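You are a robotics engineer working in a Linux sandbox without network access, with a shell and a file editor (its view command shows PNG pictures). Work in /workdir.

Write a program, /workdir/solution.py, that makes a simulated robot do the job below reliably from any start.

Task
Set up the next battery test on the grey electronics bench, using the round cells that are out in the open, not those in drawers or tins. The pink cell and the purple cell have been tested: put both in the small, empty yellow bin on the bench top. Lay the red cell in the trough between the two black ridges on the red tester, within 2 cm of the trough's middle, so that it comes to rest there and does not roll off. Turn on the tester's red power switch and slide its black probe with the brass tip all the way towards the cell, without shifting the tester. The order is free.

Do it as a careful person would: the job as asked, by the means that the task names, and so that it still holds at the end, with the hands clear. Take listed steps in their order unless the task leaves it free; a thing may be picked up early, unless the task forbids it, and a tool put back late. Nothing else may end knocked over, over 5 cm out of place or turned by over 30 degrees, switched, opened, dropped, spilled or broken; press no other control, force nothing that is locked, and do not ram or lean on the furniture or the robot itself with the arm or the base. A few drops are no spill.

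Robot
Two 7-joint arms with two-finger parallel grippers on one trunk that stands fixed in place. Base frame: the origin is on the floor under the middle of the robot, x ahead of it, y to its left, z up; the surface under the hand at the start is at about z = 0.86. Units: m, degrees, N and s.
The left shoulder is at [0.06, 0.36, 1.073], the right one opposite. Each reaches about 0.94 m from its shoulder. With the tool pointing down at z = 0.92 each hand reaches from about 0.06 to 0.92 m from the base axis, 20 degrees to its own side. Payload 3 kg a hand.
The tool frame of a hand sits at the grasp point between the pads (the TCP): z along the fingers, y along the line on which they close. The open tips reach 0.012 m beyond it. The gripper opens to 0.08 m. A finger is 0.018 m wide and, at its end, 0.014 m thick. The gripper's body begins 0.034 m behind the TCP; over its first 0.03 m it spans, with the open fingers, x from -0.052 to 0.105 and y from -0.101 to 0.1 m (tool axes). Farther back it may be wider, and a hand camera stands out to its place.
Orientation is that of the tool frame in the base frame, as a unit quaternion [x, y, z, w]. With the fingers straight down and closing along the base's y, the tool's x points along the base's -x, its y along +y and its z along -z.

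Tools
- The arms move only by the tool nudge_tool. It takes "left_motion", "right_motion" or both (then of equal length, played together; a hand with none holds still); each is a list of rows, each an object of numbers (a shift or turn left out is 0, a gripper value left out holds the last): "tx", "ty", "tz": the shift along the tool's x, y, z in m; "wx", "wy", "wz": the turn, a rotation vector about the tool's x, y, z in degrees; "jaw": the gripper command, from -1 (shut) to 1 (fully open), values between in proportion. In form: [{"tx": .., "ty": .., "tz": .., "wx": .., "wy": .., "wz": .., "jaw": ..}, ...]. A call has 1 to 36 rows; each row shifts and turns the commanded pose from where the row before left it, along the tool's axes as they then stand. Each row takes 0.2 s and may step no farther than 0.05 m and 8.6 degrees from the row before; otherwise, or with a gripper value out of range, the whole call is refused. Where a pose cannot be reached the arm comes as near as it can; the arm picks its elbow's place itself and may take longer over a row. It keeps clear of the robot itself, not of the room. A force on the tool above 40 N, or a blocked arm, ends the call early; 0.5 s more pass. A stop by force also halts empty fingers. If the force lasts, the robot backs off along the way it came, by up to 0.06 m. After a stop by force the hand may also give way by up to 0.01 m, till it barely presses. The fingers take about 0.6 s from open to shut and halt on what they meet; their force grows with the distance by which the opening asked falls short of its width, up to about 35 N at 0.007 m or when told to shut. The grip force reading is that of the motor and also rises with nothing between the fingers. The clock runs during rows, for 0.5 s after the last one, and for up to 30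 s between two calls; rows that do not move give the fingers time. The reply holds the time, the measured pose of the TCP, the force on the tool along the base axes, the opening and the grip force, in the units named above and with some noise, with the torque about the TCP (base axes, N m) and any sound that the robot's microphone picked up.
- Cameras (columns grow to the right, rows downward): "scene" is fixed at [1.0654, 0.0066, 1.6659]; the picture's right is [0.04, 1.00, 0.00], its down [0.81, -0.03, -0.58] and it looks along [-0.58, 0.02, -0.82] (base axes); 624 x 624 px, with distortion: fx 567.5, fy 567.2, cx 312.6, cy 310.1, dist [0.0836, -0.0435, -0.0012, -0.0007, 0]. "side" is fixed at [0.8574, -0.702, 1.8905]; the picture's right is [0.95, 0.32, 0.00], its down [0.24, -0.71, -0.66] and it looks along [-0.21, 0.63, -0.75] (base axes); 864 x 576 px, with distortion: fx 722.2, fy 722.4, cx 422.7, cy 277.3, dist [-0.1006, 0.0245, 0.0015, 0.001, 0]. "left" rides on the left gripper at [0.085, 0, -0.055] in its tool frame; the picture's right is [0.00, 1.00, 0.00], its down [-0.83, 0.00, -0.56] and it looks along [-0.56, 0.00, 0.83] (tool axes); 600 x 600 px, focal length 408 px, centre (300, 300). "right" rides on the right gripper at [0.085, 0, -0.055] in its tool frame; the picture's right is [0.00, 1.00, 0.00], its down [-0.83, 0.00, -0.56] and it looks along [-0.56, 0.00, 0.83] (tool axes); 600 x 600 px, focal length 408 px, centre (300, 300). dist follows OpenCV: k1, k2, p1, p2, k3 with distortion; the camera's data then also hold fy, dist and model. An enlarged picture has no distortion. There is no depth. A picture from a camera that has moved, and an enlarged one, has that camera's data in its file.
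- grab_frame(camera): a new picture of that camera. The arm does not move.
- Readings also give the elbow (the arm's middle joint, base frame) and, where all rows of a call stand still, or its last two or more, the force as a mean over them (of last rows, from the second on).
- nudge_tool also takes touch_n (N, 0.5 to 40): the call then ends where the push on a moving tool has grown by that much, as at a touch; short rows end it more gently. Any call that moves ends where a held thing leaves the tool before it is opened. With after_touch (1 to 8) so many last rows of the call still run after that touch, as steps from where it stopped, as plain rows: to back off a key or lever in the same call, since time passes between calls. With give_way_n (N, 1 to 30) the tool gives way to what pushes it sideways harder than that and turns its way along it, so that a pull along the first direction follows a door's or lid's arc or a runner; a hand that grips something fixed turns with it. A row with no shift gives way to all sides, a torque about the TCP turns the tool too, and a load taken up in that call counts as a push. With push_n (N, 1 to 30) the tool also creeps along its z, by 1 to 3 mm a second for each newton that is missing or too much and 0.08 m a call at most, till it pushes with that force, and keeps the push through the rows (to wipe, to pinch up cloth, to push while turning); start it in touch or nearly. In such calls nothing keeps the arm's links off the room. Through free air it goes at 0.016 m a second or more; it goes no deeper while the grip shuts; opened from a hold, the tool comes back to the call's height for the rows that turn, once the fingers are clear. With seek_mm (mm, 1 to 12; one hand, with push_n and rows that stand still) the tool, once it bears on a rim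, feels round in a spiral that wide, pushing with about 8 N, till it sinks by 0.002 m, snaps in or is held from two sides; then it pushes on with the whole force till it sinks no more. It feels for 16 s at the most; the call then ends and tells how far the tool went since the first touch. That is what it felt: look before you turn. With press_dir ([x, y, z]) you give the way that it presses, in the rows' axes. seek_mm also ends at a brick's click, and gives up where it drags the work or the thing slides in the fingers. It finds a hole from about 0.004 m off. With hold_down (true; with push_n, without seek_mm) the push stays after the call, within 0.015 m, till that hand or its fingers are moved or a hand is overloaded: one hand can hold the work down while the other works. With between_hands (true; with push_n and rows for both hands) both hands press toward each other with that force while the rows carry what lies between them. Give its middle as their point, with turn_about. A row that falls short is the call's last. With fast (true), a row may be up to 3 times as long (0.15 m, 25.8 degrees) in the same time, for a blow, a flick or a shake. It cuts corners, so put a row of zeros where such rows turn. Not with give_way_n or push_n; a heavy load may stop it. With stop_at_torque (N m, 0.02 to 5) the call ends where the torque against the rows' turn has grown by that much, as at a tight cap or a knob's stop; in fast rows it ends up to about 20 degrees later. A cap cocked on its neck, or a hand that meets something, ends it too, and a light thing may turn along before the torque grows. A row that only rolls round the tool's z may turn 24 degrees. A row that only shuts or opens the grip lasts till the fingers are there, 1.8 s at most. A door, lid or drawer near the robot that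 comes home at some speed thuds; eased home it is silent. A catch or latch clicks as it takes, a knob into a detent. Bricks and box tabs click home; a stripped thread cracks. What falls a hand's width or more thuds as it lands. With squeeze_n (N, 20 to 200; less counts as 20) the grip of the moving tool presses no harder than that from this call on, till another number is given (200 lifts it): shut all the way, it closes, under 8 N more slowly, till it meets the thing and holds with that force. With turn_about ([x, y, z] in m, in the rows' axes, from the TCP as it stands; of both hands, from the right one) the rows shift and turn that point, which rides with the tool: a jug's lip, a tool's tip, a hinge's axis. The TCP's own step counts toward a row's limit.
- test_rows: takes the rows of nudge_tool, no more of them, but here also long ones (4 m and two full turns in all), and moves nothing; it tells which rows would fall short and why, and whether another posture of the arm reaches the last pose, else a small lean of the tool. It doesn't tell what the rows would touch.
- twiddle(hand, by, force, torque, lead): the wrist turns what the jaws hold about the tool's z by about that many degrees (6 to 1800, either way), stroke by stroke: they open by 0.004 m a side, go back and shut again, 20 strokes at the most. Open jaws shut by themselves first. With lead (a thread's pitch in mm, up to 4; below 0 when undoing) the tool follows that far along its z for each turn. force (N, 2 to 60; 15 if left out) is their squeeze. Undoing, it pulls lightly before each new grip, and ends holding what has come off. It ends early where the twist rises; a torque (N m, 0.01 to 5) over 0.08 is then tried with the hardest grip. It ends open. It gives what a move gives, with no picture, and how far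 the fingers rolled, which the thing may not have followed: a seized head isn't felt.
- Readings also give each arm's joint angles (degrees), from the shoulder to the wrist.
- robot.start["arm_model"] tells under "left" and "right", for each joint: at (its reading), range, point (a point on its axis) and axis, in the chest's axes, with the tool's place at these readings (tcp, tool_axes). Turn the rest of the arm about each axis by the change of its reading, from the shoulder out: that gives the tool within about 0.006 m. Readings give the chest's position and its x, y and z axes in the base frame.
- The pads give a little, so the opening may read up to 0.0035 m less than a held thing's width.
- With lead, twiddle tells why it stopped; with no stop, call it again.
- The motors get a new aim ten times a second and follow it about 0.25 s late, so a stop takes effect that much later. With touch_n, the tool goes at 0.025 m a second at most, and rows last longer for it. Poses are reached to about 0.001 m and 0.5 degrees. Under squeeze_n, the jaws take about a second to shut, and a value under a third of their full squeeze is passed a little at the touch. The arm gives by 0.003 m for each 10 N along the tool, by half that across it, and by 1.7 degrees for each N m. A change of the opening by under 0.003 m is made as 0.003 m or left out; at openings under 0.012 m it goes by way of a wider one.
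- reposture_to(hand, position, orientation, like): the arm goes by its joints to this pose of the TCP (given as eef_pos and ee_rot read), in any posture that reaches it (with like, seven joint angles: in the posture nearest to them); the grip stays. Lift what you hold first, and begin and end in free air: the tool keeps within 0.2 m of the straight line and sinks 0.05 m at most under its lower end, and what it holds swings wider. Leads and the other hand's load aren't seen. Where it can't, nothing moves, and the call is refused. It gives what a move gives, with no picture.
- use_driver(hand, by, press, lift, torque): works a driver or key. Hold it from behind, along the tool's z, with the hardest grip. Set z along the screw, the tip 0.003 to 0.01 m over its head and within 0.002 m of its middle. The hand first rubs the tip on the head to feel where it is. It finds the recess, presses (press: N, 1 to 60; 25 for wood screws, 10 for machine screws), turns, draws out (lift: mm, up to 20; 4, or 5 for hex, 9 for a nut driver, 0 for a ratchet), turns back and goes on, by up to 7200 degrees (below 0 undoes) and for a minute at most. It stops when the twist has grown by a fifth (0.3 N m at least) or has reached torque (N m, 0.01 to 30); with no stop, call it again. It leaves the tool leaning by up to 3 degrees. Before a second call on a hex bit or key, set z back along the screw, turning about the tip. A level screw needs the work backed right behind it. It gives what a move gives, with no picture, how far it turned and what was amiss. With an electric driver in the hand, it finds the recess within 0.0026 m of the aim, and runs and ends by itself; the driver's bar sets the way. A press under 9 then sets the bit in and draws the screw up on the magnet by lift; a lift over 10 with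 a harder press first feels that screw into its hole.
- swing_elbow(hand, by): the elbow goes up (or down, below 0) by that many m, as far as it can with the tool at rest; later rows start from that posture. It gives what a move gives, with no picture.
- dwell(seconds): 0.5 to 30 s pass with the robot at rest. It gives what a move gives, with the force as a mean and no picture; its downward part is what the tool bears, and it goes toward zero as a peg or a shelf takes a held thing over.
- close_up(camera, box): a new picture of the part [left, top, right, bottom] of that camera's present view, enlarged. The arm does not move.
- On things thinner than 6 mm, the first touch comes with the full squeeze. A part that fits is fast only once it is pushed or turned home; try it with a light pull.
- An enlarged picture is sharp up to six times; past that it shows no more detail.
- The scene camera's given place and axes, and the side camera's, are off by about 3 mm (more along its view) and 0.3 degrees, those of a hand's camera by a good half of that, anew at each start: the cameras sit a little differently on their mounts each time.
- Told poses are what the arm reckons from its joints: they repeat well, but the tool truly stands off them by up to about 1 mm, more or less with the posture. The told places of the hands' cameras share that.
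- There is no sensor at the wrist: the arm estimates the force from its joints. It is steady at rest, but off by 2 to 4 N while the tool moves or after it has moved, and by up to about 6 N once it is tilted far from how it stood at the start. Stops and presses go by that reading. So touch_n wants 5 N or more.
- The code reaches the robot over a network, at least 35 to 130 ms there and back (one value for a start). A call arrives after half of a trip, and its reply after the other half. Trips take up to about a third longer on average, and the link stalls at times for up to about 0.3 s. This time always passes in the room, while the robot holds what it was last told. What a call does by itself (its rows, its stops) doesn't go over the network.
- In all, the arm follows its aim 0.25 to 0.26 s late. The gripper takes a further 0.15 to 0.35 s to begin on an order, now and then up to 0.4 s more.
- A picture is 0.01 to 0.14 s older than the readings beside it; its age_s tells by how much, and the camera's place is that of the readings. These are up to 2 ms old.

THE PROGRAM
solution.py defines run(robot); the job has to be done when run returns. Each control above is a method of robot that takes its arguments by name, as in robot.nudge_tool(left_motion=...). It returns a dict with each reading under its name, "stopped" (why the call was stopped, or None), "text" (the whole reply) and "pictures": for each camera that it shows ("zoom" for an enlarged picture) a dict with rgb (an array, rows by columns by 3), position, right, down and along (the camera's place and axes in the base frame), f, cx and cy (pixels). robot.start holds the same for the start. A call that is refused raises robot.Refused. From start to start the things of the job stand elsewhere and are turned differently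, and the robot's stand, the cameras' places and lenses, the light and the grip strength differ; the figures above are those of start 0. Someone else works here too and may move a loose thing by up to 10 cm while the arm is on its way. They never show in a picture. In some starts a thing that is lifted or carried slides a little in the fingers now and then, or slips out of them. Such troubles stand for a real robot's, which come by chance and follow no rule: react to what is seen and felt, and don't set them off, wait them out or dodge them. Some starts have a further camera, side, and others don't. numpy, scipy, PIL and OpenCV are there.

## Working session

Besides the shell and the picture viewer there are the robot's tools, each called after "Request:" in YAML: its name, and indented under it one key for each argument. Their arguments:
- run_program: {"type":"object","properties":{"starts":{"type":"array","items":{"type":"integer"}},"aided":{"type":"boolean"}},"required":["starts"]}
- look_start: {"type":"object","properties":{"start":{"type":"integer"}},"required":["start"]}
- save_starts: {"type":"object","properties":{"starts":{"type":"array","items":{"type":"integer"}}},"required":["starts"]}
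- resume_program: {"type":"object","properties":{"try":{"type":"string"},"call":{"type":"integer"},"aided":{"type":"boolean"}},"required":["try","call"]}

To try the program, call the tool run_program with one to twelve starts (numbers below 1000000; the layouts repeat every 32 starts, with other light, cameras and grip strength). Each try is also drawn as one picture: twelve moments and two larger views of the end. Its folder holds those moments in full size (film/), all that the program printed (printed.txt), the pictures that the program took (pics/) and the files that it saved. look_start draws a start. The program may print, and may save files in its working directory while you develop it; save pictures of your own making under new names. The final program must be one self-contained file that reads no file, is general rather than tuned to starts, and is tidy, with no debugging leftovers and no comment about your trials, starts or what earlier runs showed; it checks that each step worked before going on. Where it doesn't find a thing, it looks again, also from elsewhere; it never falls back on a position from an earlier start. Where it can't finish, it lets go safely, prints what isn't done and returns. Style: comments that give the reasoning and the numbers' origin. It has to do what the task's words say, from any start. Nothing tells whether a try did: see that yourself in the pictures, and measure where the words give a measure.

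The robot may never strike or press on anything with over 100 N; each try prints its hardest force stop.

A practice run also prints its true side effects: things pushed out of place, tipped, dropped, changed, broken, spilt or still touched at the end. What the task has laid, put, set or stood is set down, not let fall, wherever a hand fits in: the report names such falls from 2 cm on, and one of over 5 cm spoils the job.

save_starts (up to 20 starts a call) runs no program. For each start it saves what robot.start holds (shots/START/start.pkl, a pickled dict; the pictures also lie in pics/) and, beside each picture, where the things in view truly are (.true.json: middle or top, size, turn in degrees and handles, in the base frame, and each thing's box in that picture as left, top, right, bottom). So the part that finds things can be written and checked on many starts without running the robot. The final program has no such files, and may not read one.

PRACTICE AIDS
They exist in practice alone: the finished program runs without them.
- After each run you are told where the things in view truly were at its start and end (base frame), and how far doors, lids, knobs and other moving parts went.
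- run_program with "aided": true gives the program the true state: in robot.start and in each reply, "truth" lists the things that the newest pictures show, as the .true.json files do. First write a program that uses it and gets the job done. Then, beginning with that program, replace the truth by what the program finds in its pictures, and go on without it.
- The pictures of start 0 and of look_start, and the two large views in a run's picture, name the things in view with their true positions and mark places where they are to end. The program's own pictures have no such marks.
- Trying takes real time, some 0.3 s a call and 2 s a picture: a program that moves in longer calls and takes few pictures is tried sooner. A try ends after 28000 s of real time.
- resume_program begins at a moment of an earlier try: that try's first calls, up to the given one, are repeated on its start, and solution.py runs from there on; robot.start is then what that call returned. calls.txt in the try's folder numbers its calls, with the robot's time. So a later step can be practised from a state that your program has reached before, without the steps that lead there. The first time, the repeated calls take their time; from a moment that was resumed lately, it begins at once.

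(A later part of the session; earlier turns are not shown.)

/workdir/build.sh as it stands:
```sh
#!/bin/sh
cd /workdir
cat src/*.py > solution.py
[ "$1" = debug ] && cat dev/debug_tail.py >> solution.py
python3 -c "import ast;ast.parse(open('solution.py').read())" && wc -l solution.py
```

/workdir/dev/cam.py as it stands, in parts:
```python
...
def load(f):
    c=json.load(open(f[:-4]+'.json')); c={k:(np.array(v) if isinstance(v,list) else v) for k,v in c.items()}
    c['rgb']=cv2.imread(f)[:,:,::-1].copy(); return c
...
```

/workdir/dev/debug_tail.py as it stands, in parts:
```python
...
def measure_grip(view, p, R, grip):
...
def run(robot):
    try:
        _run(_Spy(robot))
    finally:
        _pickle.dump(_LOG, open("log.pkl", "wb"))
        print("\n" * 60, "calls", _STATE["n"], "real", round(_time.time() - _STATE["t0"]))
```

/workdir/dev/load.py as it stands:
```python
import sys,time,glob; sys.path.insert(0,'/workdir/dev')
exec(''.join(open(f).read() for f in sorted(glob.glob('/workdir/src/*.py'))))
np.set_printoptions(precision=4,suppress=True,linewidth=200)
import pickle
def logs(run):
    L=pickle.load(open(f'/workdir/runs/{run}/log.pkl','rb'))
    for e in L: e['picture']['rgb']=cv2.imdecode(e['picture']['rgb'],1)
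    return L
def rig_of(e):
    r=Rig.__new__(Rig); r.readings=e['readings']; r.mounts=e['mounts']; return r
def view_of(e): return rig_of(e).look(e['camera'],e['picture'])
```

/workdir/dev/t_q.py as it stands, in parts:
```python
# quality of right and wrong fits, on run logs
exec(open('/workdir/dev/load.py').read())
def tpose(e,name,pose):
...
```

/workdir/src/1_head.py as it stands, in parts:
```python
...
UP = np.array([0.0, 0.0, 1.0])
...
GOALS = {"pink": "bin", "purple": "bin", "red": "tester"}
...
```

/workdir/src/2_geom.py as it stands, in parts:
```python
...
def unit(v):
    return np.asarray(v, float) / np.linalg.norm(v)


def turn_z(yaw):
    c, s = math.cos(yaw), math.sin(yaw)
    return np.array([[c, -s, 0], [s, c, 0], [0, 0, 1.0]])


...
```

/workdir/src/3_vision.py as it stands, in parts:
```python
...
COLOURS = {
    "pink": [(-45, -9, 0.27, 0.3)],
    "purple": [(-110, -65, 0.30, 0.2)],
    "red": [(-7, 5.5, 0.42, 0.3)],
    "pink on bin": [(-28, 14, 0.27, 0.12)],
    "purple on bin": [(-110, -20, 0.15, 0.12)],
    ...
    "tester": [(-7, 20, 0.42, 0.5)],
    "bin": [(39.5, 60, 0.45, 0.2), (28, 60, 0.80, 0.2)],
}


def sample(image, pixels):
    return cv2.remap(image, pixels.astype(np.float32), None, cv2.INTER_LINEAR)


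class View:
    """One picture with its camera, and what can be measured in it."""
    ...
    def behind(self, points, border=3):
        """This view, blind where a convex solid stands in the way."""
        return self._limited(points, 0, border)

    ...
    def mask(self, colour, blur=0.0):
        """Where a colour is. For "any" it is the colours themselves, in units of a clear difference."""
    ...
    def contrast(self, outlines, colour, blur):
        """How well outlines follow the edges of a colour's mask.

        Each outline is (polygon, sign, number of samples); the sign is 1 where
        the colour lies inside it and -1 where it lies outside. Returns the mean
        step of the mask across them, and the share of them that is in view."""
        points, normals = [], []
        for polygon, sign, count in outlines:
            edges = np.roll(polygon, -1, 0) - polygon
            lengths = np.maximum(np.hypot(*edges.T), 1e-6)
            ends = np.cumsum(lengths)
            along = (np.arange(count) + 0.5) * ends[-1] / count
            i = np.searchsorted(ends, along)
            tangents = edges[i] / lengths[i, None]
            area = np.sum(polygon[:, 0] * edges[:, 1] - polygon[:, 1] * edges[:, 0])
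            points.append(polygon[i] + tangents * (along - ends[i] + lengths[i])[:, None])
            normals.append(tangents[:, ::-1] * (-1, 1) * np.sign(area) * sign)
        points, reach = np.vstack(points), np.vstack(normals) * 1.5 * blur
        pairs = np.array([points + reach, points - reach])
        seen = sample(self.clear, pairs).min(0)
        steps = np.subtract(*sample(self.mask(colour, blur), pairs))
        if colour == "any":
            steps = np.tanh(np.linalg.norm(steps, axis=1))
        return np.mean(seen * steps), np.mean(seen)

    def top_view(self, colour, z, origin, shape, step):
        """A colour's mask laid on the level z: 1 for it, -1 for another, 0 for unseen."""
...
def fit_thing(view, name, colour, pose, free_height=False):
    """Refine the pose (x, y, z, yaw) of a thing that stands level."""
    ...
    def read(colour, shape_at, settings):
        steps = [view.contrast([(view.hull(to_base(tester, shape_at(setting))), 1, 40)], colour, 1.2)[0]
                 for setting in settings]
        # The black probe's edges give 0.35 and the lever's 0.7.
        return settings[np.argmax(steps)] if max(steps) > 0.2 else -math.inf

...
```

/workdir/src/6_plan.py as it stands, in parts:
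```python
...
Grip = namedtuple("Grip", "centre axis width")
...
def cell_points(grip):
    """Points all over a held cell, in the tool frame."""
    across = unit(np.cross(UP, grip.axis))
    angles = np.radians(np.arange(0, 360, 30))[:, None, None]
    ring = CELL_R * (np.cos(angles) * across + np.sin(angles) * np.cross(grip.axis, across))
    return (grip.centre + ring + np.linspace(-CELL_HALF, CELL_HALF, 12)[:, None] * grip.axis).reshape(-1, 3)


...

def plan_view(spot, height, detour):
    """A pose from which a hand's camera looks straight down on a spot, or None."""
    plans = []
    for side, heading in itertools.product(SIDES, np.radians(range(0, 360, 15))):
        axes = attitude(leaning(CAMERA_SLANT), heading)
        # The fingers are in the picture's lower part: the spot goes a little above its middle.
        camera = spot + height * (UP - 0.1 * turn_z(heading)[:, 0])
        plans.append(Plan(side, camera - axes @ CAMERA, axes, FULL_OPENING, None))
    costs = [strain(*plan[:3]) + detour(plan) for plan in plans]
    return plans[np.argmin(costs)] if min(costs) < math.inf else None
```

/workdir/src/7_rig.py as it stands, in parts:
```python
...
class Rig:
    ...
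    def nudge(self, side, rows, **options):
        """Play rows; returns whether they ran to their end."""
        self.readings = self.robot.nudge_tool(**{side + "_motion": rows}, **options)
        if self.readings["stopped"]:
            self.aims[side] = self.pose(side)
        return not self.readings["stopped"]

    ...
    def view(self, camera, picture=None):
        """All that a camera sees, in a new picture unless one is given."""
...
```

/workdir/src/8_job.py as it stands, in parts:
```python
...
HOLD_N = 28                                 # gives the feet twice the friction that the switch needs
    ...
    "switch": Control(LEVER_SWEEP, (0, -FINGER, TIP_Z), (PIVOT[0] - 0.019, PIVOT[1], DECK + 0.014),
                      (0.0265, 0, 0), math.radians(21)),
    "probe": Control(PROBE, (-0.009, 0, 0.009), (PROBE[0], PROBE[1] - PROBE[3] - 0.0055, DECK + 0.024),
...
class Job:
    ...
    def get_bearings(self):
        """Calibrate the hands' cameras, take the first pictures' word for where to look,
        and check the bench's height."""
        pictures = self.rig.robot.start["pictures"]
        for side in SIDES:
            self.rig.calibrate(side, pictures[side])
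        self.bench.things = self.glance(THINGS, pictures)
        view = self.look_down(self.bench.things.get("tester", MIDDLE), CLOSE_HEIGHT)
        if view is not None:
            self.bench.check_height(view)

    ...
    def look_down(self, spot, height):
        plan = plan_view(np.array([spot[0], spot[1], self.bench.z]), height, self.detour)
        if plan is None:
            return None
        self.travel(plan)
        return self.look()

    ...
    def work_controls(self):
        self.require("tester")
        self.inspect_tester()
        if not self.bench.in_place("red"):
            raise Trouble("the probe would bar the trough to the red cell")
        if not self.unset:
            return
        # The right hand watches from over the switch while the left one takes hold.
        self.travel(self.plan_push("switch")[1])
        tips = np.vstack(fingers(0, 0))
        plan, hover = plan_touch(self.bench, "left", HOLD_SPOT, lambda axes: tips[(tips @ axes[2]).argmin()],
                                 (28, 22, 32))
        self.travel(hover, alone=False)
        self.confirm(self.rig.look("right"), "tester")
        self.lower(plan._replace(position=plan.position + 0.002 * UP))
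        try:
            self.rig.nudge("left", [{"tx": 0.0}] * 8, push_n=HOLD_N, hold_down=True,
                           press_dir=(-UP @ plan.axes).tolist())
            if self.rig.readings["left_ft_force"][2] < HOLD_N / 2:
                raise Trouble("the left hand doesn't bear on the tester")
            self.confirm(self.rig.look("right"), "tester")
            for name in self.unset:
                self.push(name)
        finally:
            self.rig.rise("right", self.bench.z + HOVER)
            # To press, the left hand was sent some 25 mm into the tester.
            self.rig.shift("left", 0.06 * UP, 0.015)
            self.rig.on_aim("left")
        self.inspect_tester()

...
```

View /tmp/a.png

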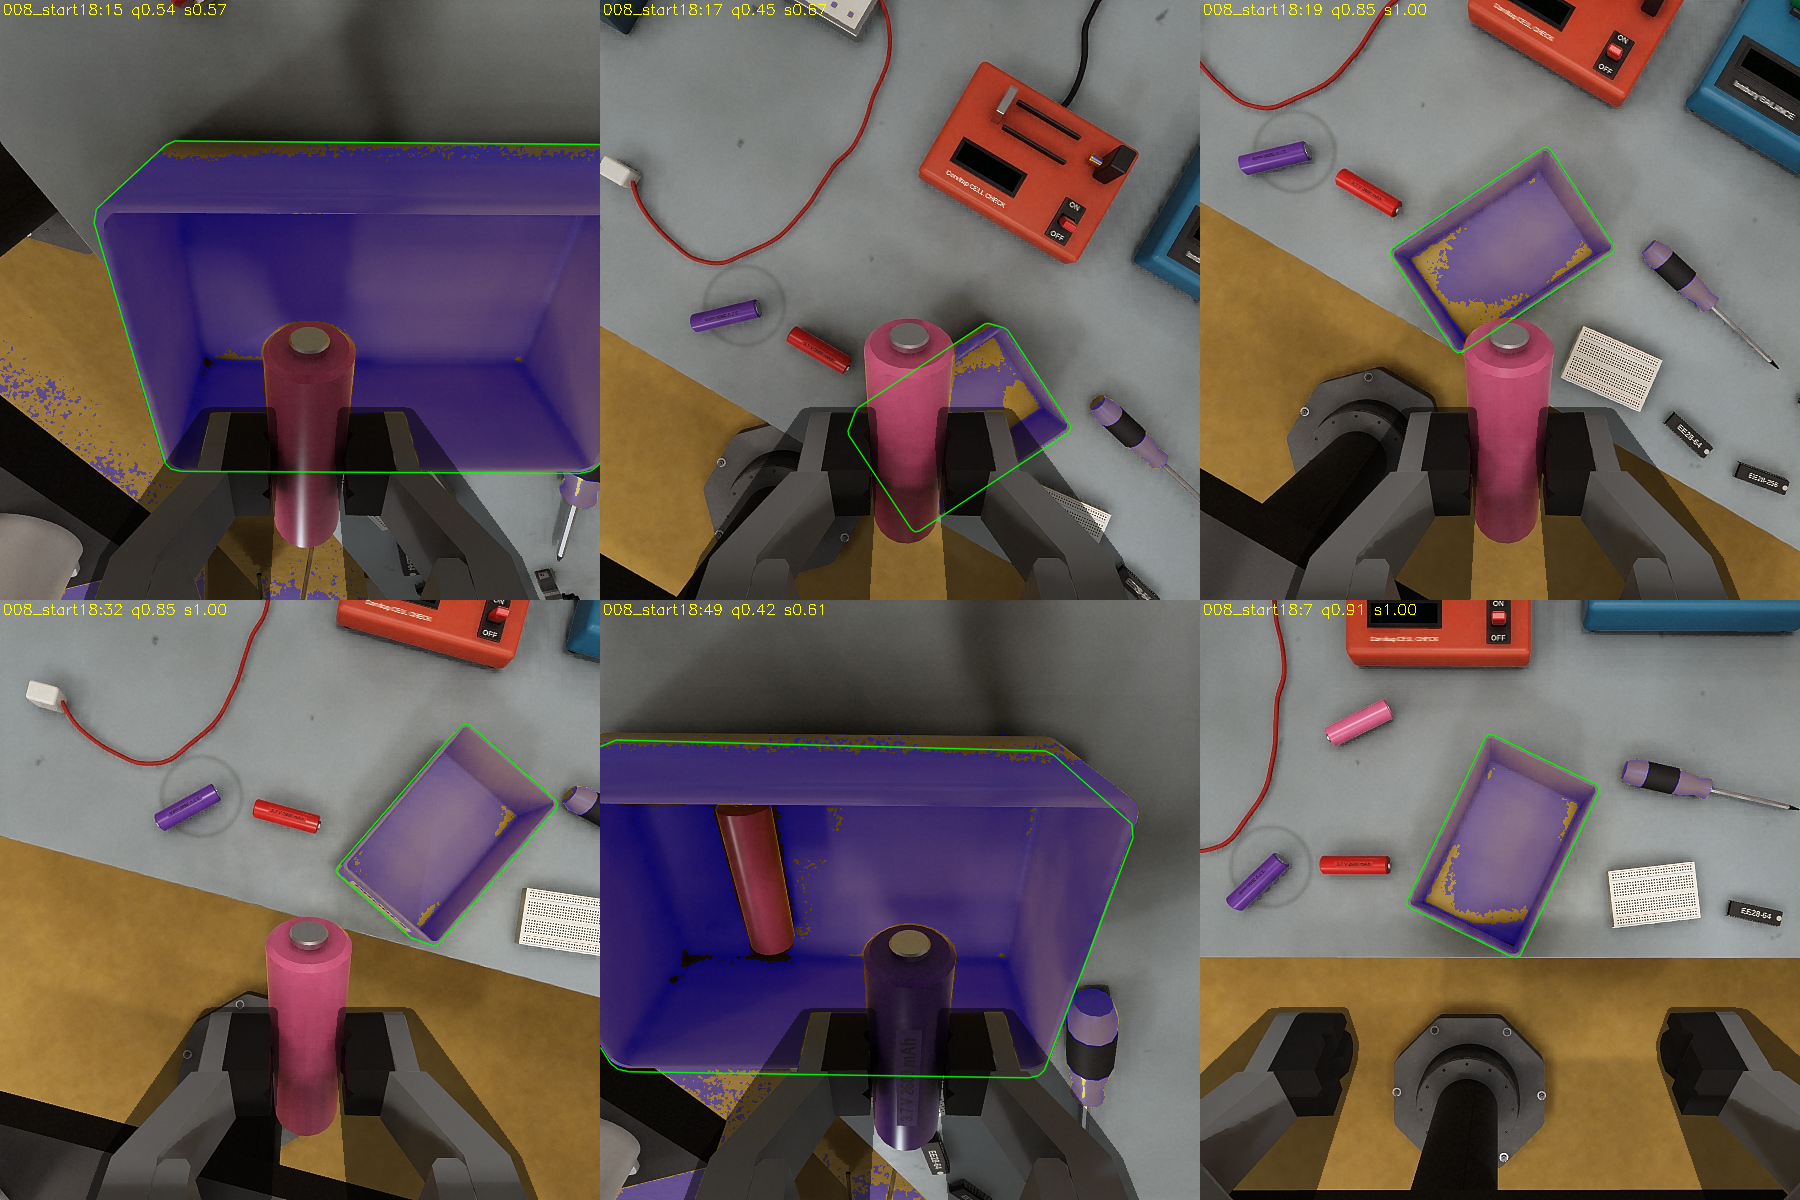

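```bash
cd /workdir && cat > dev/t_binq.py <<'EOF'
exec(open('/workdir/dev/load.py').read())
rng=np.random.default_rng(1)
COLOURS["lenient"]=[(22,60,0.42,0.1)]
oc=View.contrast
def contrast(self, outlines, colour, blur):
    if colour!="both": return oc(self,outlines,colour,blur)
    points, normals = [], []
    for polygon, sign, count in outlines:
        edges = np.roll(polygon, -1, 0) - polygon
        lengths = np.maximum(np.hypot(*edges.T), 1e-6)
        ends = np.cumsum(lengths)
        along = (np.arange(count) + 0.5) * ends[-1] / count
        i = np.searchsorted(ends, along)
        tangents = edges[i] / lengths[i, None]
        area = np.sum(polygon[:, 0] * edges[:, 1] - polygon[:, 1] * edges[:, 0])
        points.append(polygon[i] + tangents * (along - ends[i] + lengths[i])[:, None])
        normals.append(tangents[:, ::-1] * (-1, 1) * np.sign(area) * sign)
    points, reach = np.vstack(points), np.vstack(normals) * 1.5 * blur
    pairs = np.array([points + reach, points - reach])
    seen = sample(self.clear, pairs).min(0)
    steps = np.maximum(*[np.subtract(*sample(self.mask(c, blur), pairs)) for c in ("bin","lenient")])
    return np.mean(seen * steps), np.mean(seen)
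View.contrast=contrast
cases=[]
for run in sys.argv[1:]:
    for e in logs(run):
        if e['held'] and 'place' in e['why'] and 'look_down' not in e['why'] and GOALS[e['held'][0]]=='bin':
            h=e['camera']; r=rig_of(e); p,R=r.pose(h); v=view_of(e)
            g=measure_grip(r.view(h,e['picture']),p,R,Grip(*e['held'][1])); v=v.behind(p+cell_points(g)@R.T)
            pose=e['things']['bin']; t=[t for t in e['truth'] if t['name']=='bin']; 
            c=np.array(min(t,key=lambda t:math.dist(t['centre'][:2],pose[:2]))['centre'][:2])
            qs=[pose+np.array([math.cos(a),math.sin(a),0,0])*d for a in pose[3]+np.arange(4)*math.pi/2 for d in (0.012,0.025,0.05)]
            s=f"{run}:{e['n']:3d}"
            for col in ("bin","lenient","both"):
                f=fit_thing(v,"bin",col,pose)
                w=[ff.quality for q in qs for ff in [fit_thing(v,"bin",col,q)] if math.dist(ff.values[:2],q[:2])<0.007 and ff.seen>0.35 and math.dist(ff.values[:2],c)>0.006]
                s+=f" | {col} q{f.quality:.2f} e{math.dist(f.values[:2],c)*1000:.1f} wrong {max(w,default=0):.2f}"
            print(s,flush=True)
EOF
python3 dev/t_binq.py 007_start0 007_start1 007_start12 007_start17 008_start12 008_start18 008_start3 008_start5 005_start18 2>&1 | tail -30
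```

```text
Traceback (most recent call last):
  File "/workdir/dev/t_binq.py", line 31, in <module>
    c=np.array(min(t,key=lambda t:math.dist(t['centre'][:2],pose[:2]))['centre'][:2])
               ~~~^^^^^^^^^^^^^^^^^^^^^^^^^^^^^^^^^^^^^^^^^^^^^^^^^^^^
  File "/workdir/dev/t_binq.py", line 31, in <lambda>
    c=np.array(min(t,key=lambda t:math.dist(t['centre'][:2],pose[:2]))['centre'][:2])
                                            ~^^^^^^^^^^
KeyError: 'centre'
```

```bash
cd /workdir && sed -i "s/t\['centre'\]/t.get('centre',t.get('top'))/; s/c=np.array(min(t,key=\(.*\))\['centre'\]\[:2\])/t=min(t,key=\1); c=np.array(t.get('centre',t.get('top'))[:2])/" dev/t_binq.py && python3 dev/t_binq.py 007_start0 007_start1 007_start12 007_start17 008_start12 008_start18 008_start3 008_start5 005_start18 2>&1 | tail -30
```

```text
007_start0: 12 | bin q0.88 e2.3 wrong 0.57 | lenient q0.87 e2.2 wrong 0.58 | both q0.88 e2.3 wrong 0.58
007_start0: 27 | bin q0.82 e2.5 wrong 0.53 | lenient q0.82 e2.5 wrong 0.51 | both q0.83 e2.5 wrong 0.53
007_start1: 18 | bin q0.68 e0.6 wrong 0.37 | lenient q0.72 e0.6 wrong 0.36 | both q0.72 e0.6 wrong 0.36
007_start1: 33 | bin q0.73 e0.7 wrong 0.52 | lenient q0.73 e0.7 wrong 0.51 | both q0.76 e0.7 wrong 0.55
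007_start12: 12 | bin q0.74 e0.4 wrong 0.48 | lenient q0.76 e0.4 wrong 0.00 | both q0.76 e0.4 wrong 0.51
007_start12: 27 | bin q0.75 e1.7 wrong 0.00 | lenient q0.76 e1.7 wrong 0.00 | both q0.78 e1.7 wrong 0.00
007_start12: 29 | bin q0.74 e1.7 wrong 0.00 | lenient q0.74 e1.7 wrong 0.37 | both q0.75 e1.7 wrong 0.00
007_start17: 12 | bin q0.68 e0.7 wrong 0.46 | lenient q0.77 e0.7 wrong 0.54 | both q0.78 e0.7 wrong 0.56
007_start17: 14 | bin q0.86 e1.2 wrong 0.69 | lenient q0.87 e1.2 wrong 0.70 | both q0.88 e1.2 wrong 0.70
007_start17: 29 | bin q0.77 e3.2 wrong 0.67 | lenient q0.76 e3.1 wrong 0.48 | both q0.77 e3.2 wrong 0.48
008_start12: 13 | bin q0.70 e0.5 wrong 0.48 | lenient q0.75 e0.5 wrong 0.49 | both q0.75 e0.5 wrong 0.52
008_start12: 28 | bin q0.63 e0.9 wrong 0.47 | lenient q0.81 e0.9 wrong 0.51 | both q0.82 e0.9 wrong 0.18
008_start18: 15 | bin q0.58 e1.5 wrong 0.46 | lenient q0.67 e1.4 wrong 0.53 | both q0.77 e1.4 wrong 0.53
008_start18: 34 | bin q0.67 e1.5 wrong 0.44 | lenient q0.67 e1.5 wrong 0.49 | both q0.77 e1.5 wrong 0.52
008_start18: 49 | bin q0.59 e1.0 wrong 0.20 | lenient q0.68 e1.0 wrong 0.20 | both q0.71 e1.0 wrong 0.44
008_start3: 15 | bin q0.88 e0.4 wrong 0.61 | lenient q0.89 e0.5 wrong 0.32 | both q0.90 e0.3 wrong 0.62
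008_start3: 30 | bin q0.87 e0.6 wrong 0.65 | lenient q0.86 e0.6 wrong 0.58 | both q0.87 e0.7 wrong 0.52
008_start5: 13 | bin q0.72 e1.2 wrong 0.54 | lenient q0.79 e1.3 wrong 0.31 | both q0.80 e1.2 wrong 0.29
008_start5: 28 | bin q0.67 e0.9 wrong 0.27 | lenient q0.78 e1.0 wrong 0.51 | both q0.79 e0.9 wrong 0.15
Traceback (most recent call last):
  File "/workdir/dev/t_binq.py", line 26, in <module>
    for e in logs(run):
             ~~~~^^^^^
  File "<string>", line 6, in logs
FileNotFoundError: [Errno 2] No such file or directory: '/workdir/runs/005_start18/log.pkl'
```

```bash
cd /workdir && for r in 007_start0 007_start1 007_start12 007_start17 008_start12 008_start3 008_start5 008_start18; do echo $r; grep -B2 -A7 "push_n" runs/$r/printed.txt | grep -E "LOWER left|push_n| 1[45]r  at" | cut -c1-170; done; python3 - <<'EOF'
import pickle
for r in "008_start12 008_start3 008_start5 008_start18".split():
    L=pickle.load(open(f'/workdir/runs/{r}/log.pkl','rb'))
    for e in L:
        if 'work_controls' in e['why']:
            t=[t for t in e['truth'] if t['name']=='cell tester']
            print(r,e['n'],t and {k:v for k,v in t[0].items() if k in('centre','top','yaw')}, e['readings']['left_ft_force'], e['readings']['left_wrist_torque'])
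EOF
```

```text
007_start0
  LOWER left [0.8136 0.039  0.9096] z [ 0.18 -0.47 -0.86] x [ 0.1   0.88 -0.46] op 0.000 None posture [  0.667 -79.23 ]
  #57 t122 l 8r {'push_n': 28, 'hold_down': True} at [0.8136 0.039  0.9096] e [-1.1  0.9 -2.4] 0.3d F[-5.3, 1.9, 28.1] op 0.0 j7 -92.1 
007_start1
  LOWER left [ 0.861  -0.0096  0.9117] z [ 0.36 -0.47 -0.81] x [ 0.19  0.88 -0.43] op 0.000 None posture [  0.701 -81.281]
  #68 t126 l 8r {'push_n': 28, 'hold_down': True} at [ 0.861  -0.0096  0.9117] e [-0.3  0.6 -3.4] 0.7d F[-11.2, 3.2, 28.4] op 0.0 j7 -86.1 
007_start12
007_start17
  LOWER left [0.8143 0.0411 0.9096] z [ 0.18 -0.47 -0.86] x [ 0.1   0.88 -0.46] op 0.000 None posture [  0.667 -79.509]
  #62 t134 l 8r {'push_n': 28, 'hold_down': True} at [0.8143 0.0411 0.9096] e [-0.3  0.4 -3.2] 0.4d F[-8.9, 1.7, 27.5] op 0.0 j7 -96.8 
008_start12
  LOWER left [0.8133 0.0388 0.9096] z [ 0.18 -0.47 -0.86] x [ 0.1   0.88 -0.46] op 0.000 None posture [  0.666 -79.315]
  #60 t127 l 8r {'push_n': 28, 'hold_down': True} at [0.8133 0.0388 0.9096] e [ 0.5 -0.5 -3.2] 0.5d F[-9.9, 2.0, 28.1] op 0.0 j7 -94.9 
  #64 t136 r 15r  at [ 0.7705 -0.0895  0.9153] e [-1.5  0.1  3.7] 0.3d F[-6.6, -0.6, 11.1] op 0.0 j7 -77.2 
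008_start3
  LOWER left [0.8129 0.0399 0.9096] z [ 0.18 -0.47 -0.86] x [ 0.1   0.88 -0.46] op 0.000 None posture [  0.665 -79.122]
  #61 t138 l 8r {'push_n': 28, 'hold_down': True} at [0.8129 0.0399 0.9096] e [ 0.4  1.2 -2.7] 0.2d F[-9.5, 2.8, 28.4] op 0.0 j7 -89.7 
  #65 t146 r 15r  at [ 0.7706 -0.0886  0.9153] e [-1.7 -0.4  1.7] 0.2d F[-10.5, -2.8, 6.4] op 0.0 j7 -79.0 
008_start5
  LOWER left [0.8129 0.038  0.9096] z [ 0.18 -0.47 -0.86] x [ 0.1   0.88 -0.46] op 0.000 None posture [  0.666 -79.278]
  #58 t127 l 8r {'push_n': 28, 'hold_down': True} at [0.8129 0.038  0.9096] e [-0.9 -0.8 -2.4] 0.3d F[-10.8, 1.1, 28.8] op 0.0 j7 -94.8 
  #62 t136 r 15r  at [ 0.7701 -0.0903  0.9153] e [-1.3  0.2  3.4] 0.2d F[-6.9, 0.4, 4.2] op 0.0 j7 -79.0 
008_start18
  LOWER left [0.8598 0.0388 0.9117] z [ 0.36 -0.47 -0.81] x [ 0.2   0.88 -0.43] op 0.000 None posture [  0.683 -85.027]
  #81 t161 l 8r {'push_n': 28, 'hold_down': True} at [0.8598 0.0388 0.9117] e [-0.3  0.3 -3.2] 0.8d F[-13.5, 2.9, 28.2] op 0.0 j7 -96.7 
  #85 t169 r 15r  at [ 0.8197 -0.0894  0.9142] e [-1.3  0.3  4.2] 0.1d F[-7.0, -5.0, 4.7] op 0.0 j7 -78.4 
008_start12 55 {'centre': [0.81, -0.03, 0.886], 'yaw': -90.0} [0.5, -1.0, 0.3] [0.05, 0.12, 0.05]
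008_start12 58 {'centre': [0.81, -0.03, 0.886], 'yaw': -90.0} [0.0, 0.4, -0.9] [-0.1, -0.2, 0.28]
008_start12 61 {'centre': [0.81, -0.03, 0.886], 'yaw': -90.0} [-9.9, 2.0, 28.1] [0.01, 0.28, 0.22]
008_start12 76 {'centre': [0.81, -0.03, 0.886], 'yaw': -90.0} [2.2, 1.3, -1.4] [-0.24, 0.33, 0.0]
008_start3 56 {'centre': [0.81, -0.03, 0.886], 'yaw': -90.0} [1.1, -0.4, 0.9] [0.19, 0.02, 0.02]
008_start3 59 {'centre': [0.81, -0.03, 0.886], 'yaw': -90.0} [0.5, -1.7, -0.6] [0.47, -0.06, -0.34]
008_start3 62 {'centre': [0.81, -0.03, 0.886], 'yaw': -90.0} [-9.5, 2.8, 28.4] [0.42, 0.49, -0.16]
008_start3 78 {'centre': [0.81, -0.03, 0.886], 'yaw': -90.0} [1.6, 0.5, 2.5] [0.3, 0.18, 0.07]
008_start5 53 {'centre': [0.81, -0.03, 0.886], 'yaw': -90.0} [-2.0, 0.3, 1.2] [-0.08, -0.22, -0.06]
008_start5 56 {'centre': [0.81, -0.03, 0.886], 'yaw': -90.0} [-2.5, -1.5, -0.1] [-0.01, -0.34, 0.11]
008_start5 59 {'centre': [0.81, -0.03, 0.886], 'yaw': -90.0} [-10.8, 1.1, 28.8] [-0.05, 0.11, 0.03]
008_start5 75 {'centre': [0.81, -0.03, 0.886], 'yaw': -90.0} [-1.1, 0.4, -0.4] [0.03, -0.2, 0.03]
008_start18 75 {'centre': [0.86, -0.03, 0.886], 'yaw': -90.0} [-1.4, 1.1, -1.4] [-0.24, -0.16, -0.03]
008_start18 79 {'centre': [0.86, -0.03, 0.886], 'yaw': -90.0} [-3.3, -0.5, -2.2] [-0.19, -0.17, 0.18]
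008_start18 82 {'centre': [0.86, -0.03, 0.886], 'yaw': -90.0} [-13.5, 2.9, 28.2] [-0.2, 0.3, -0.03]
008_start18 98 {'centre': [0.86, -0.03, 0.886], 'yaw': -90.0} [-1.4, 1.6, -1.7] [-0.26, -0.09, 0.13]
```

```bash
cd /workdir && python3 - <<'EOF'
import re
def sub(f,a,b):
    s=open(f).read(); assert s.count(a)==1,(f,a,s.count(a)); open(f,'w').write(s.replace(a,b))
sub('src/3_vision.py','''    "bin": [(39.5, 60, 0.45, 0.2), (28, 60, 0.80, 0.2)],
''','''    "bin": [(39.5, 60, 0.45, 0.2), (28, 60, 0.80, 0.2)],
    "bin or floor": [(22, 60, 0.42, 0.1)],
''')
sub('src/3_vision.py','''            steps = np.tanh(np.linalg.norm(steps, axis=1))
''','''            steps = np.tanh(np.linalg.norm(steps, axis=1))
        elif colour == "bin":       # its foot, in shade, is as brown as the floor
            steps = np.maximum(steps, np.subtract(*sample(self.mask("bin or floor", blur), pairs)))
''')
sub('src/6_plan.py','''def plan_view(spot, height, detour):
    """A pose from which a hand's camera looks straight down on a spot, or None."""
    plans = []
''','''def plan_view(spot, height, holding, detour):
    """A pose from which a hand's camera looks straight down on a spot, or None."""
    # The fingers hide the picture's lower third, and a held cell nearly half:
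    # the spot goes this many focal lengths above its middle.
    plans, ahead = [], 0.33 if holding else 0.1
''')
sub('src/6_plan.py','''        # The fingers are in the picture's lower part: the spot goes a little above its middle.
        camera = spot + height * (UP - 0.1 * turn_z(heading)[:, 0])
''','''        camera = spot + height * (UP - ahead * turn_z(heading)[:, 0])
''')
sub('src/8_job.py','self.bench.z]), height, self.detour)','self.bench.z]), height, self.held, self.detour)')
sub('src/8_job.py','(0.0265, 0, 0), math.radians(21))','(0.0285, 0, 0), math.radians(22))')
sub('src/8_job.py','''            self.rig.nudge("left", [{"tx": 0.0}] * 8, push_n=HOLD_N, hold_down=True,
                           press_dir=(-UP @ plan.axes).tolist())
''','''            # Pressing straight down, the outstretched arm also shoves ahead with a third of that
            # force, the same way as the switch is pushed: it aims back by as much.
            press = unit((-0.3, 0, -1)) @ plan.axes
            self.rig.nudge("left", [{"tx": 0.0}] * 8, push_n=HOLD_N, hold_down=True, press_dir=press.tolist())
''')
sub('dev/debug_tail.py','print("\\n" * 60, "calls"','print(" " * 2100, "calls"')
EOF
./build.sh debug
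```

```text
1354 solution.py
```

Request:
run_program:
  starts: [2,4,6,7,8,9,10,11]
  aided: true

```text
start 2: the program ran to its end; ended at 171 s after 84 calls; force stops 0; side effects: none; picture: runs/009_start2/film.png
truly, at the start (base frame, m): lithium cell middle [0.701, 0.116, 0.869], turned 1.0 degrees; bin top [0.623, -0.089, 0.864], turned 1.0 degrees; lithium cell middle [0.558, 0.133, 0.869], turned 147.0 degrees; lithium cell middle [0.56, 0.05, 0.869], turned -90.0 degrees; tester trough top [0.835, -0.027, 0.89], turned -90.0 degrees; cell tester power switch middle [0.773, -0.085, 0.903], turned to -0.0 degrees (shut 0.0, open 50.0); cell tester probe middle [0.835, -0.091, 0.908], slid to 0.0 (shut 0.0, open 0.02); panel jack middle [0.61, 0.3, 0.87], turned -90.0 degrees; breadboard middle [0.532, -0.235, 0.864], turned -83.0 degrees; memory chip middle [0.514, -0.333, 0.864], turned -102.0 degrees; panel lead middle [0.693, 0.166, 0.863]; screwdriver middle [0.632, -0.289, 0.871], turned -103.0 degrees; memory chip middle [0.514, -0.417, 0.864], turned -80.0 degrees; lithium cell middle [0.52, 0.4, 0.869], turned -180.0 degrees; servo middle [0.603, -0.424, 0.874], turned -86.0 degrees; bench power supply power switch middle [0.787, 0.395, 0.917], turned to -0.0 degrees (shut 0.0, open 50.0)
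truly, at the end (base frame, m): lithium cell middle [0.627, -0.115, 0.873], turned 1.0 degrees; bin top [0.623, -0.089, 0.864], turned 1.0 degrees; lithium cell middle [0.623, -0.06, 0.873], turned -178.0 degrees; lithium cell middle [0.835, -0.021, 0.899], turned -87.0 degrees; tester trough top [0.835, -0.027, 0.89], turned -90.0 degrees; cell tester power switch middle [0.783, -0.085, 0.903], turned to 50.0 degrees (shut 0.0, open 50.0); cell tester probe middle [0.835, -0.073, 0.908], slid to 0.0183 (shut 0.0, open 0.02); lithium cell middle [0.52, 0.4, 0.869], turned -180.0 degrees; memory chip middle [0.514, -0.417, 0.864], turned -80.0 degrees; lithium cell middle [0.52, 0.48, 0.869], turned -180.0 degrees; potentiometer middle [0.513, -0.479, 0.871], turned -78.0 degrees; memory chip middle [0.514, -0.333, 0.864], turned -102.0 degrees; capacitor middle [0.512, -0.54, 0.875], turned -80.0 degrees; servo middle [0.603, -0.424, 0.874], turned -86.0 degrees; control knob middle [0.611, -0.482, 0.868], turned -77.0 degrees; panel jack middle [0.61, 0.3, 0.87], turned -90.0 degrees
truly, parts that move: cell tester power switch turns from 0 (shut) to 50 (open) degrees: -0 at the start, -0 to 50 on the way, 50 at the end; cell tester probe slides from 0 (shut) to 20 (open) mm: 0 at the start, 0 to 18.5 on the way, 18.3 at the end; bench power supply power switch turns from 0 (shut) to 50 (open) degrees: -0 at the start, -0 to -0 on the way, -0 at the end; pack charger start button slides from 0 (shut) to 3 (open) mm: -0 at the start, -0 to -0 on the way, -0 at the end; pack charger power switch turns from 0 (shut) to 50 (open) degrees: -0 at the start, -0 to -0 on the way, -0 at the end; pack charger current dial turns from 0 (shut) to 180 (open) degrees: 0 at the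 start, 0 to 0 on the way, 0 at the end
. ] 0.2d
     purple [ 0.6244 -0.0596  0.873 ] 2 q0.82 s1.00 err [1.4 0.4 0. ] 0.1d
     red [ 0.8367 -0.0191  0.899 ] 93 q0.87 s1.00 err [1.7 1.9 0. ] -0.3d
  #83 t170 r 21r  at [ 0.45 -0.42  1.12] e [-1.4 -0.1 -2.4] 0.5d F[-0.2, 2.7, 0.5] op 0.0799 j7 -3.9 
  #84 t171 r 2r  at [ 0.45 -0.42  1.12] e [ 0.4  0.4 -0.2] 0.6d F[-1.7, 1.6, 0.3] op 0.0799 j7 -4.2 
The test is set up.
                                                                                                                                                                                                                                                                                                                                                                                                                                                                                                                                                                                                                                                                                                                                                                                                                                                                                                                                                                                                                                                                                                                                                                                                                                                                                                                                                                                                                                                                                                                                                                                                                                                                                                                                                                                                                                                                                                                                                                                                                                                           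                                                                                                                          calls 84 real 285

start 4: the program ran to its end; ended at 169 s after 79 calls; force stops 0; side effects: none; picture: runs/009_start4/film.png
truly, at the start (base frame, m): lithium cell middle [0.695, 0.048, 0.869], turned 116.0 degrees; bin top [0.618, -0.062, 0.864], turned -90.0 degrees; lithium cell middle [0.56, 0.15, 0.869], turned 180.0 degrees; lithium cell middle [0.56, 0.05, 0.869], turned -90.0 degrees; tester trough top [0.835, -0.027, 0.89], turned -90.0 degrees; cell tester power switch middle [0.773, -0.085, 0.903], turned to -0.0 degrees (shut 0.0, open 50.0); cell tester probe middle [0.835, -0.092, 0.908], slid to 0.0 (shut 0.0, open 0.02); breadboard middle [0.532, -0.235, 0.864], turned -83.0 degrees; panel jack middle [0.61, 0.3, 0.87], turned -90.0 degrees; screwdriver middle [0.632, -0.289, 0.871], turned -103.0 degrees; memory chip middle [0.514, -0.334, 0.864], turned -102.0 degrees; bench power supply power switch middle [0.787, 0.395, 0.917], turned to -0.0 degrees (shut 0.0, open 50.0); parts bin middle [0.618, -0.062, 0.89], turned -90.0 degrees; lithium cell middle [0.52, 0.4, 0.869], turned 180.0 degrees; panel lead middle [0.693, 0.166, 0.863]; memory chip middle [0.513, -0.417, 0.864], turned -80.0 degrees
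truly, at the end (base frame, m): lithium cell middle [0.641, -0.063, 0.873], turned 87.0 degrees; bin top [0.618, -0.062, 0.864], turned -90.0 degrees; lithium cell middle [0.59, -0.064, 0.873], turned 90.0 degrees; lithium cell middle [0.835, -0.021, 0.899], turned -90.0 degrees; tester trough top [0.835, -0.027, 0.89], turned -90.0 degrees; cell tester power switch middle [0.783, -0.085, 0.903], turned to 50.0 degrees (shut 0.0, open 50.0); cell tester probe middle [0.835, -0.073, 0.908], slid to 0.019 (shut 0.0, open 0.02); lithium cell middle [0.52, 0.4, 0.869], turned 180.0 degrees; memory chip middle [0.513, -0.417, 0.864], turned -80.0 degrees; lithium cell middle [0.52, 0.48, 0.869], turned 180.0 degrees; potentiometer middle [0.513, -0.479, 0.871], turned -78.0 degrees; memory chip middle [0.514, -0.334, 0.864], turned -102.0 degrees; capacitor middle [0.511, -0.54, 0.875], turned -80.0 degrees; servo middle [0.602, -0.424, 0.874], turned -86.0 degrees; control knob middle [0.611, -0.482, 0.868], turned -77.0 degrees; panel jack middle [0.61, 0.3, 0.87], turned -90.0 degrees
truly, parts that move: cell tester power switch turns from 0 (shut) to 50 (open) degrees: -0 at the start, -0 to 50 on the way, 50 at the end; cell tester probe slides from 0 (shut) to 20 (open) mm: 0 at the start, 0 to 19.1 on the way, 19 at the end; bench power supply power switch turns from 0 (shut) to 50 (open) degrees: -0 at the start, -0 to -0 on the way, -0 at the end; pack charger start button slides from 0 (shut) to 3 (open) mm: -0 at the start, -0 to -0 on the way, -0 at the end; pack charger power switch turns from 0 (shut) to 50 (open) degrees: -0 at the start, -0 to -0 on the way, -0 at the end; pack charger current dial turns from 0 (shut) to 180 (open) degrees: 0 at the start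, 0 to 0 on the way, 0 at the end

     purple [ 0.5879 -0.0662  0.873 ] 89 q0.81 s1.00 err [-2.1 -2.2  0. ] -0.6d
     red [ 0.8338 -0.0219  0.899 ] 90 q0.85 s1.00 err [-1.2 -0.9  0. ] 0.0d
  #78 t168 r 21r  at [ 0.45 -0.42  1.12] e [-0.8  0.6 -3.7] 0.4d F[1.2, 1.4, -0.1] op 0.0795 j7 -2.3 
  #79 t169 r 2r  at [ 0.45 -0.42  1.12] e [ 0.2 -0.4  0. ] 0.3d F[-0.4, 0.7, -1.6] op 0.0795 j7 -2.5 
The test is set up.
                                                                                                                                                                                                                                                                                                                                                                                                                                                                                                                                                                                                                                                                                                                                                                                                                                                                                                                                                                                                                                                                                                                                                                                                                                                                                                                                                                                                                                                                                                                                                                                                                                                                                                                                                                                                                                                                                                                                                                                                                                                                 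                                                                                                                    calls 79 real 287

start 6: the program ran to its end; ended at 172 s after 79 calls; force stops 0; side effects: none; picture: runs/009_start6/film.png
truly, at the start (base frame, m): lithium cell middle [0.719, 0.095, 0.869], turned -21.0 degrees; bin top [0.58, -0.062, 0.864], turned -93.0 degrees; lithium cell middle [0.572, 0.161, 0.869], turned -36.0 degrees; lithium cell middle [0.56, 0.05, 0.869], turned -90.0 degrees; tester trough top [0.835, -0.027, 0.89], turned -90.0 degrees; cell tester power switch middle [0.773, -0.085, 0.903], turned to -0.0 degrees (shut 0.0, open 50.0); cell tester probe middle [0.835, -0.091, 0.908], slid to 0.0 (shut 0.0, open 0.02); screwdriver middle [0.632, -0.289, 0.871], turned -103.0 degrees; breadboard middle [0.532, -0.235, 0.864], turned -83.0 degrees; memory chip middle [0.514, -0.333, 0.864], turned -102.0 degrees; servo middle [0.603, -0.424, 0.874], turned -86.0 degrees; panel jack middle [0.61, 0.3, 0.87], turned -90.0 degrees; memory chip middle [0.514, -0.417, 0.864], turned -80.0 degrees; bench power supply power switch middle [0.787, 0.395, 0.917], turned to -0.0 degrees (shut 0.0, open 50.0); pack charger power switch middle [0.815, -0.345, 0.914], turned to -0.0 degrees (shut 0.0, open 50.0); parts bin middle [0.58, -0.062, 0.89], turned -93.0 degrees
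truly, at the end (base frame, m): lithium cell middle [0.553, -0.061, 0.873], turned -93.0 degrees; bin top [0.58, -0.062, 0.864], turned -94.0 degrees; lithium cell middle [0.608, -0.064, 0.873], turned -94.0 degrees; lithium cell middle [0.838, -0.02, 0.899], turned -90.0 degrees; tester trough top [0.835, -0.027, 0.89], turned -90.0 degrees; cell tester power switch middle [0.783, -0.085, 0.903], turned to 50.0 degrees (shut 0.0, open 50.0); cell tester probe middle [0.835, -0.072, 0.908], slid to 0.019 (shut 0.0, open 0.02); lithium cell middle [0.52, 0.4, 0.869], turned -180.0 degrees; memory chip middle [0.514, -0.417, 0.864], turned -80.0 degrees; potentiometer middle [0.513, -0.479, 0.871], turned -78.0 degrees; lithium cell middle [0.52, 0.48, 0.869], turned -180.0 degrees; memory chip middle [0.514, -0.333, 0.864], turned -102.0 degrees; capacitor middle [0.512, -0.54, 0.875], turned -80.0 degrees; servo middle [0.603, -0.424, 0.874], turned -86.0 degrees; control knob middle [0.611, -0.482, 0.868], turned -77.0 degrees; panel jack middle [0.61, 0.3, 0.87], turned -90.0 degrees
truly, parts that move: cell tester power switch turns from 0 (shut) to 50 (open) degrees: -0 at the start, -0 to 50 on the way, 50 at the end; cell tester probe slides from 0 (shut) to 20 (open) mm: 0 at the start, 0 to 19.1 on the way, 19 at the end; bench power supply power switch turns from 0 (shut) to 50 (open) degrees: -0 at the start, -0 to -0 on the way, -0 at the end; pack charger power switch turns from 0 (shut) to 50 (open) degrees: -0 at the start, -0 to -0 on the way, -0 at the end; pack charger start button slides from 0 (shut) to 3 (open) mm: -0 at the start, -0 to -0 on the way, -0 at the end

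     purple [ 0.6073 -0.0634  0.873 ] 86 q0.76 s1.00 err [-0.7  0.6  0. ] 0.5d
     red [ 0.8376 -0.0193  0.899 ] 90 q0.85 s1.00 err [-0.4  0.7  0. ] 0.0d
  #78 t171 r 21r  at [ 0.45 -0.42  1.12] e [ 0.6 -0.1 -3.6] 0.4d F[2.3, -0.4, -0.4] op 0.0798 j7 -2.1 
  #79 t172 r 2r  at [ 0.45 -0.42  1.12] e [ 0.3 -0.4 -0.2] 0.3d F[1.9, -0.5, -2.0] op 0.0798 j7 -2.2 
The test is set up.
                                                                                                                                                                                                                                                                                                                                                                                                                                                                                                                                                                                                                                                                                                                                                                                                                                                                                                                                                                                                                                                                                                                                                                                                                                                                                                                                                                                                                                                                                                                                                                                                                                                                                                                                                                                                                                                                                                                                                                                                                                                                                                    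                                                                                 calls 79 real 284

start 7: the program ran to its end; ended at 171 s after 80 calls; force stops 0; side effects: none; picture: runs/009_start7/film.png
truly, at the start (base frame, m): lithium cell middle [0.717, 0.071, 0.869], turned 150.0 degrees; bin top [0.621, -0.097, 0.864], turned 70.0 degrees; lithium cell middle [0.571, 0.162, 0.869], turned -20.0 degrees; lithium cell middle [0.56, 0.05, 0.869], turned -90.0 degrees; tester trough top [0.835, -0.027, 0.89], turned -90.0 degrees; cell tester power switch middle [0.773, -0.085, 0.903], turned to -0.0 degrees (shut 0.0, open 50.0); cell tester probe middle [0.835, -0.092, 0.908], slid to 0.0 (shut 0.0, open 0.02); panel jack middle [0.61, 0.3, 0.87], turned -90.0 degrees; panel lead middle [0.693, 0.166, 0.863]; lithium cell middle [0.52, 0.4, 0.869], turned 180.0 degrees; screwdriver middle [0.632, -0.289, 0.871], turned -103.0 degrees; pack charger power switch middle [0.815, -0.345, 0.914], turned to -0.0 degrees (shut 0.0, open 50.0); pack charger start button middle [0.82, -0.278, 0.904], slid to -0.0 (shut 0.0, open 0.003); breadboard middle [0.532, -0.235, 0.864], turned -83.0 degrees; parts bin middle [0.621, -0.097, 0.89], turned 70.0 degrees; servo middle [0.602, -0.424, 0.874], turned -86.0 degrees
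truly, at the end (base frame, m): lithium cell middle [0.594, -0.088, 0.873], turned 71.0 degrees; bin top [0.621, -0.097, 0.864], turned 70.0 degrees; lithium cell middle [0.646, -0.109, 0.873], turned -110.0 degrees; lithium cell middle [0.833, -0.021, 0.899], turned -90.0 degrees; tester trough top [0.835, -0.027, 0.89], turned -90.0 degrees; cell tester power switch middle [0.783, -0.085, 0.903], turned to 50.0 degrees (shut 0.0, open 50.0); cell tester probe middle [0.835, -0.073, 0.908], slid to 0.019 (shut 0.0, open 0.02); lithium cell middle [0.52, 0.4, 0.869], turned 180.0 degrees; memory chip middle [0.513, -0.417, 0.864], turned -80.0 degrees; lithium cell middle [0.52, 0.48, 0.869], turned 180.0 degrees; potentiometer middle [0.513, -0.479, 0.871], turned -78.0 degrees; memory chip middle [0.514, -0.334, 0.864], turned -102.0 degrees; capacitor middle [0.511, -0.54, 0.875], turned -80.0 degrees; servo middle [0.602, -0.424, 0.874], turned -86.0 degrees; control knob middle [0.611, -0.482, 0.868], turned -77.0 degrees; panel jack middle [0.61, 0.3, 0.87], turned -90.0 degrees
truly, parts that move: cell tester power switch turns from 0 (shut) to 50 (open) degrees: -0 at the start, -0 to 50 on the way, 50 at the end; cell tester probe slides from 0 (shut) to 20 (open) mm: 0 at the start, 0 to 19.1 on the way, 19 at the end; pack charger power switch turns from 0 (shut) to 50 (open) degrees: -0 at the start, -0 to -0 on the way, -0 at the end; pack charger start button slides from 0 (shut) to 3 (open) mm: -0 at the start, -0 to -0 on the way, -0 at the end; pack charger current dial turns from 0 (shut) to 180 (open) degrees: 0 at the start, 0 to 0 on the way, 0 at the end
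2d
     purple [ 0.6454 -0.1075  0.873 ] 71 q0.82 s1.00 err [-0.6  1.5  0. ] 0.9d
     red [ 0.8327 -0.0196  0.899 ] 90 q0.85 s1.00 err [-0.3  1.4  0. ] 0.2d
  #79 t170 r 21r  at [ 0.45 -0.42  1.12] e [ 1.7 -2.1 -1.1] 0.5d F[-0.1, 0.1, 0.5] op 0.0796 j7 -4.8 
  #80 t171 r 2r  at [ 0.45 -0.42  1.12] e [ 0.8  1.  -0.1] 0.4d F[-1.5, 0.0, 0.6] op 0.0796 j7 -3.7 
The test is set up.
                                                                                                                                                                                                                                                                                                                                                                                                                                                                                                                                                                                                                                                                                                                                                                                                                                                                                                                                                                                                                                                                                                                                                                                                                                                                                                                                                                                                                                                                                                                                                                                                                                                                                                                                                                                                                                                                                                                                                                                                                                                                                                   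                                                                                  calls 80 real 282

start 8: the program ran to its end; ended at 179 s after 81 calls; force stops 0; side effects: none; picture: runs/009_start8/film.png
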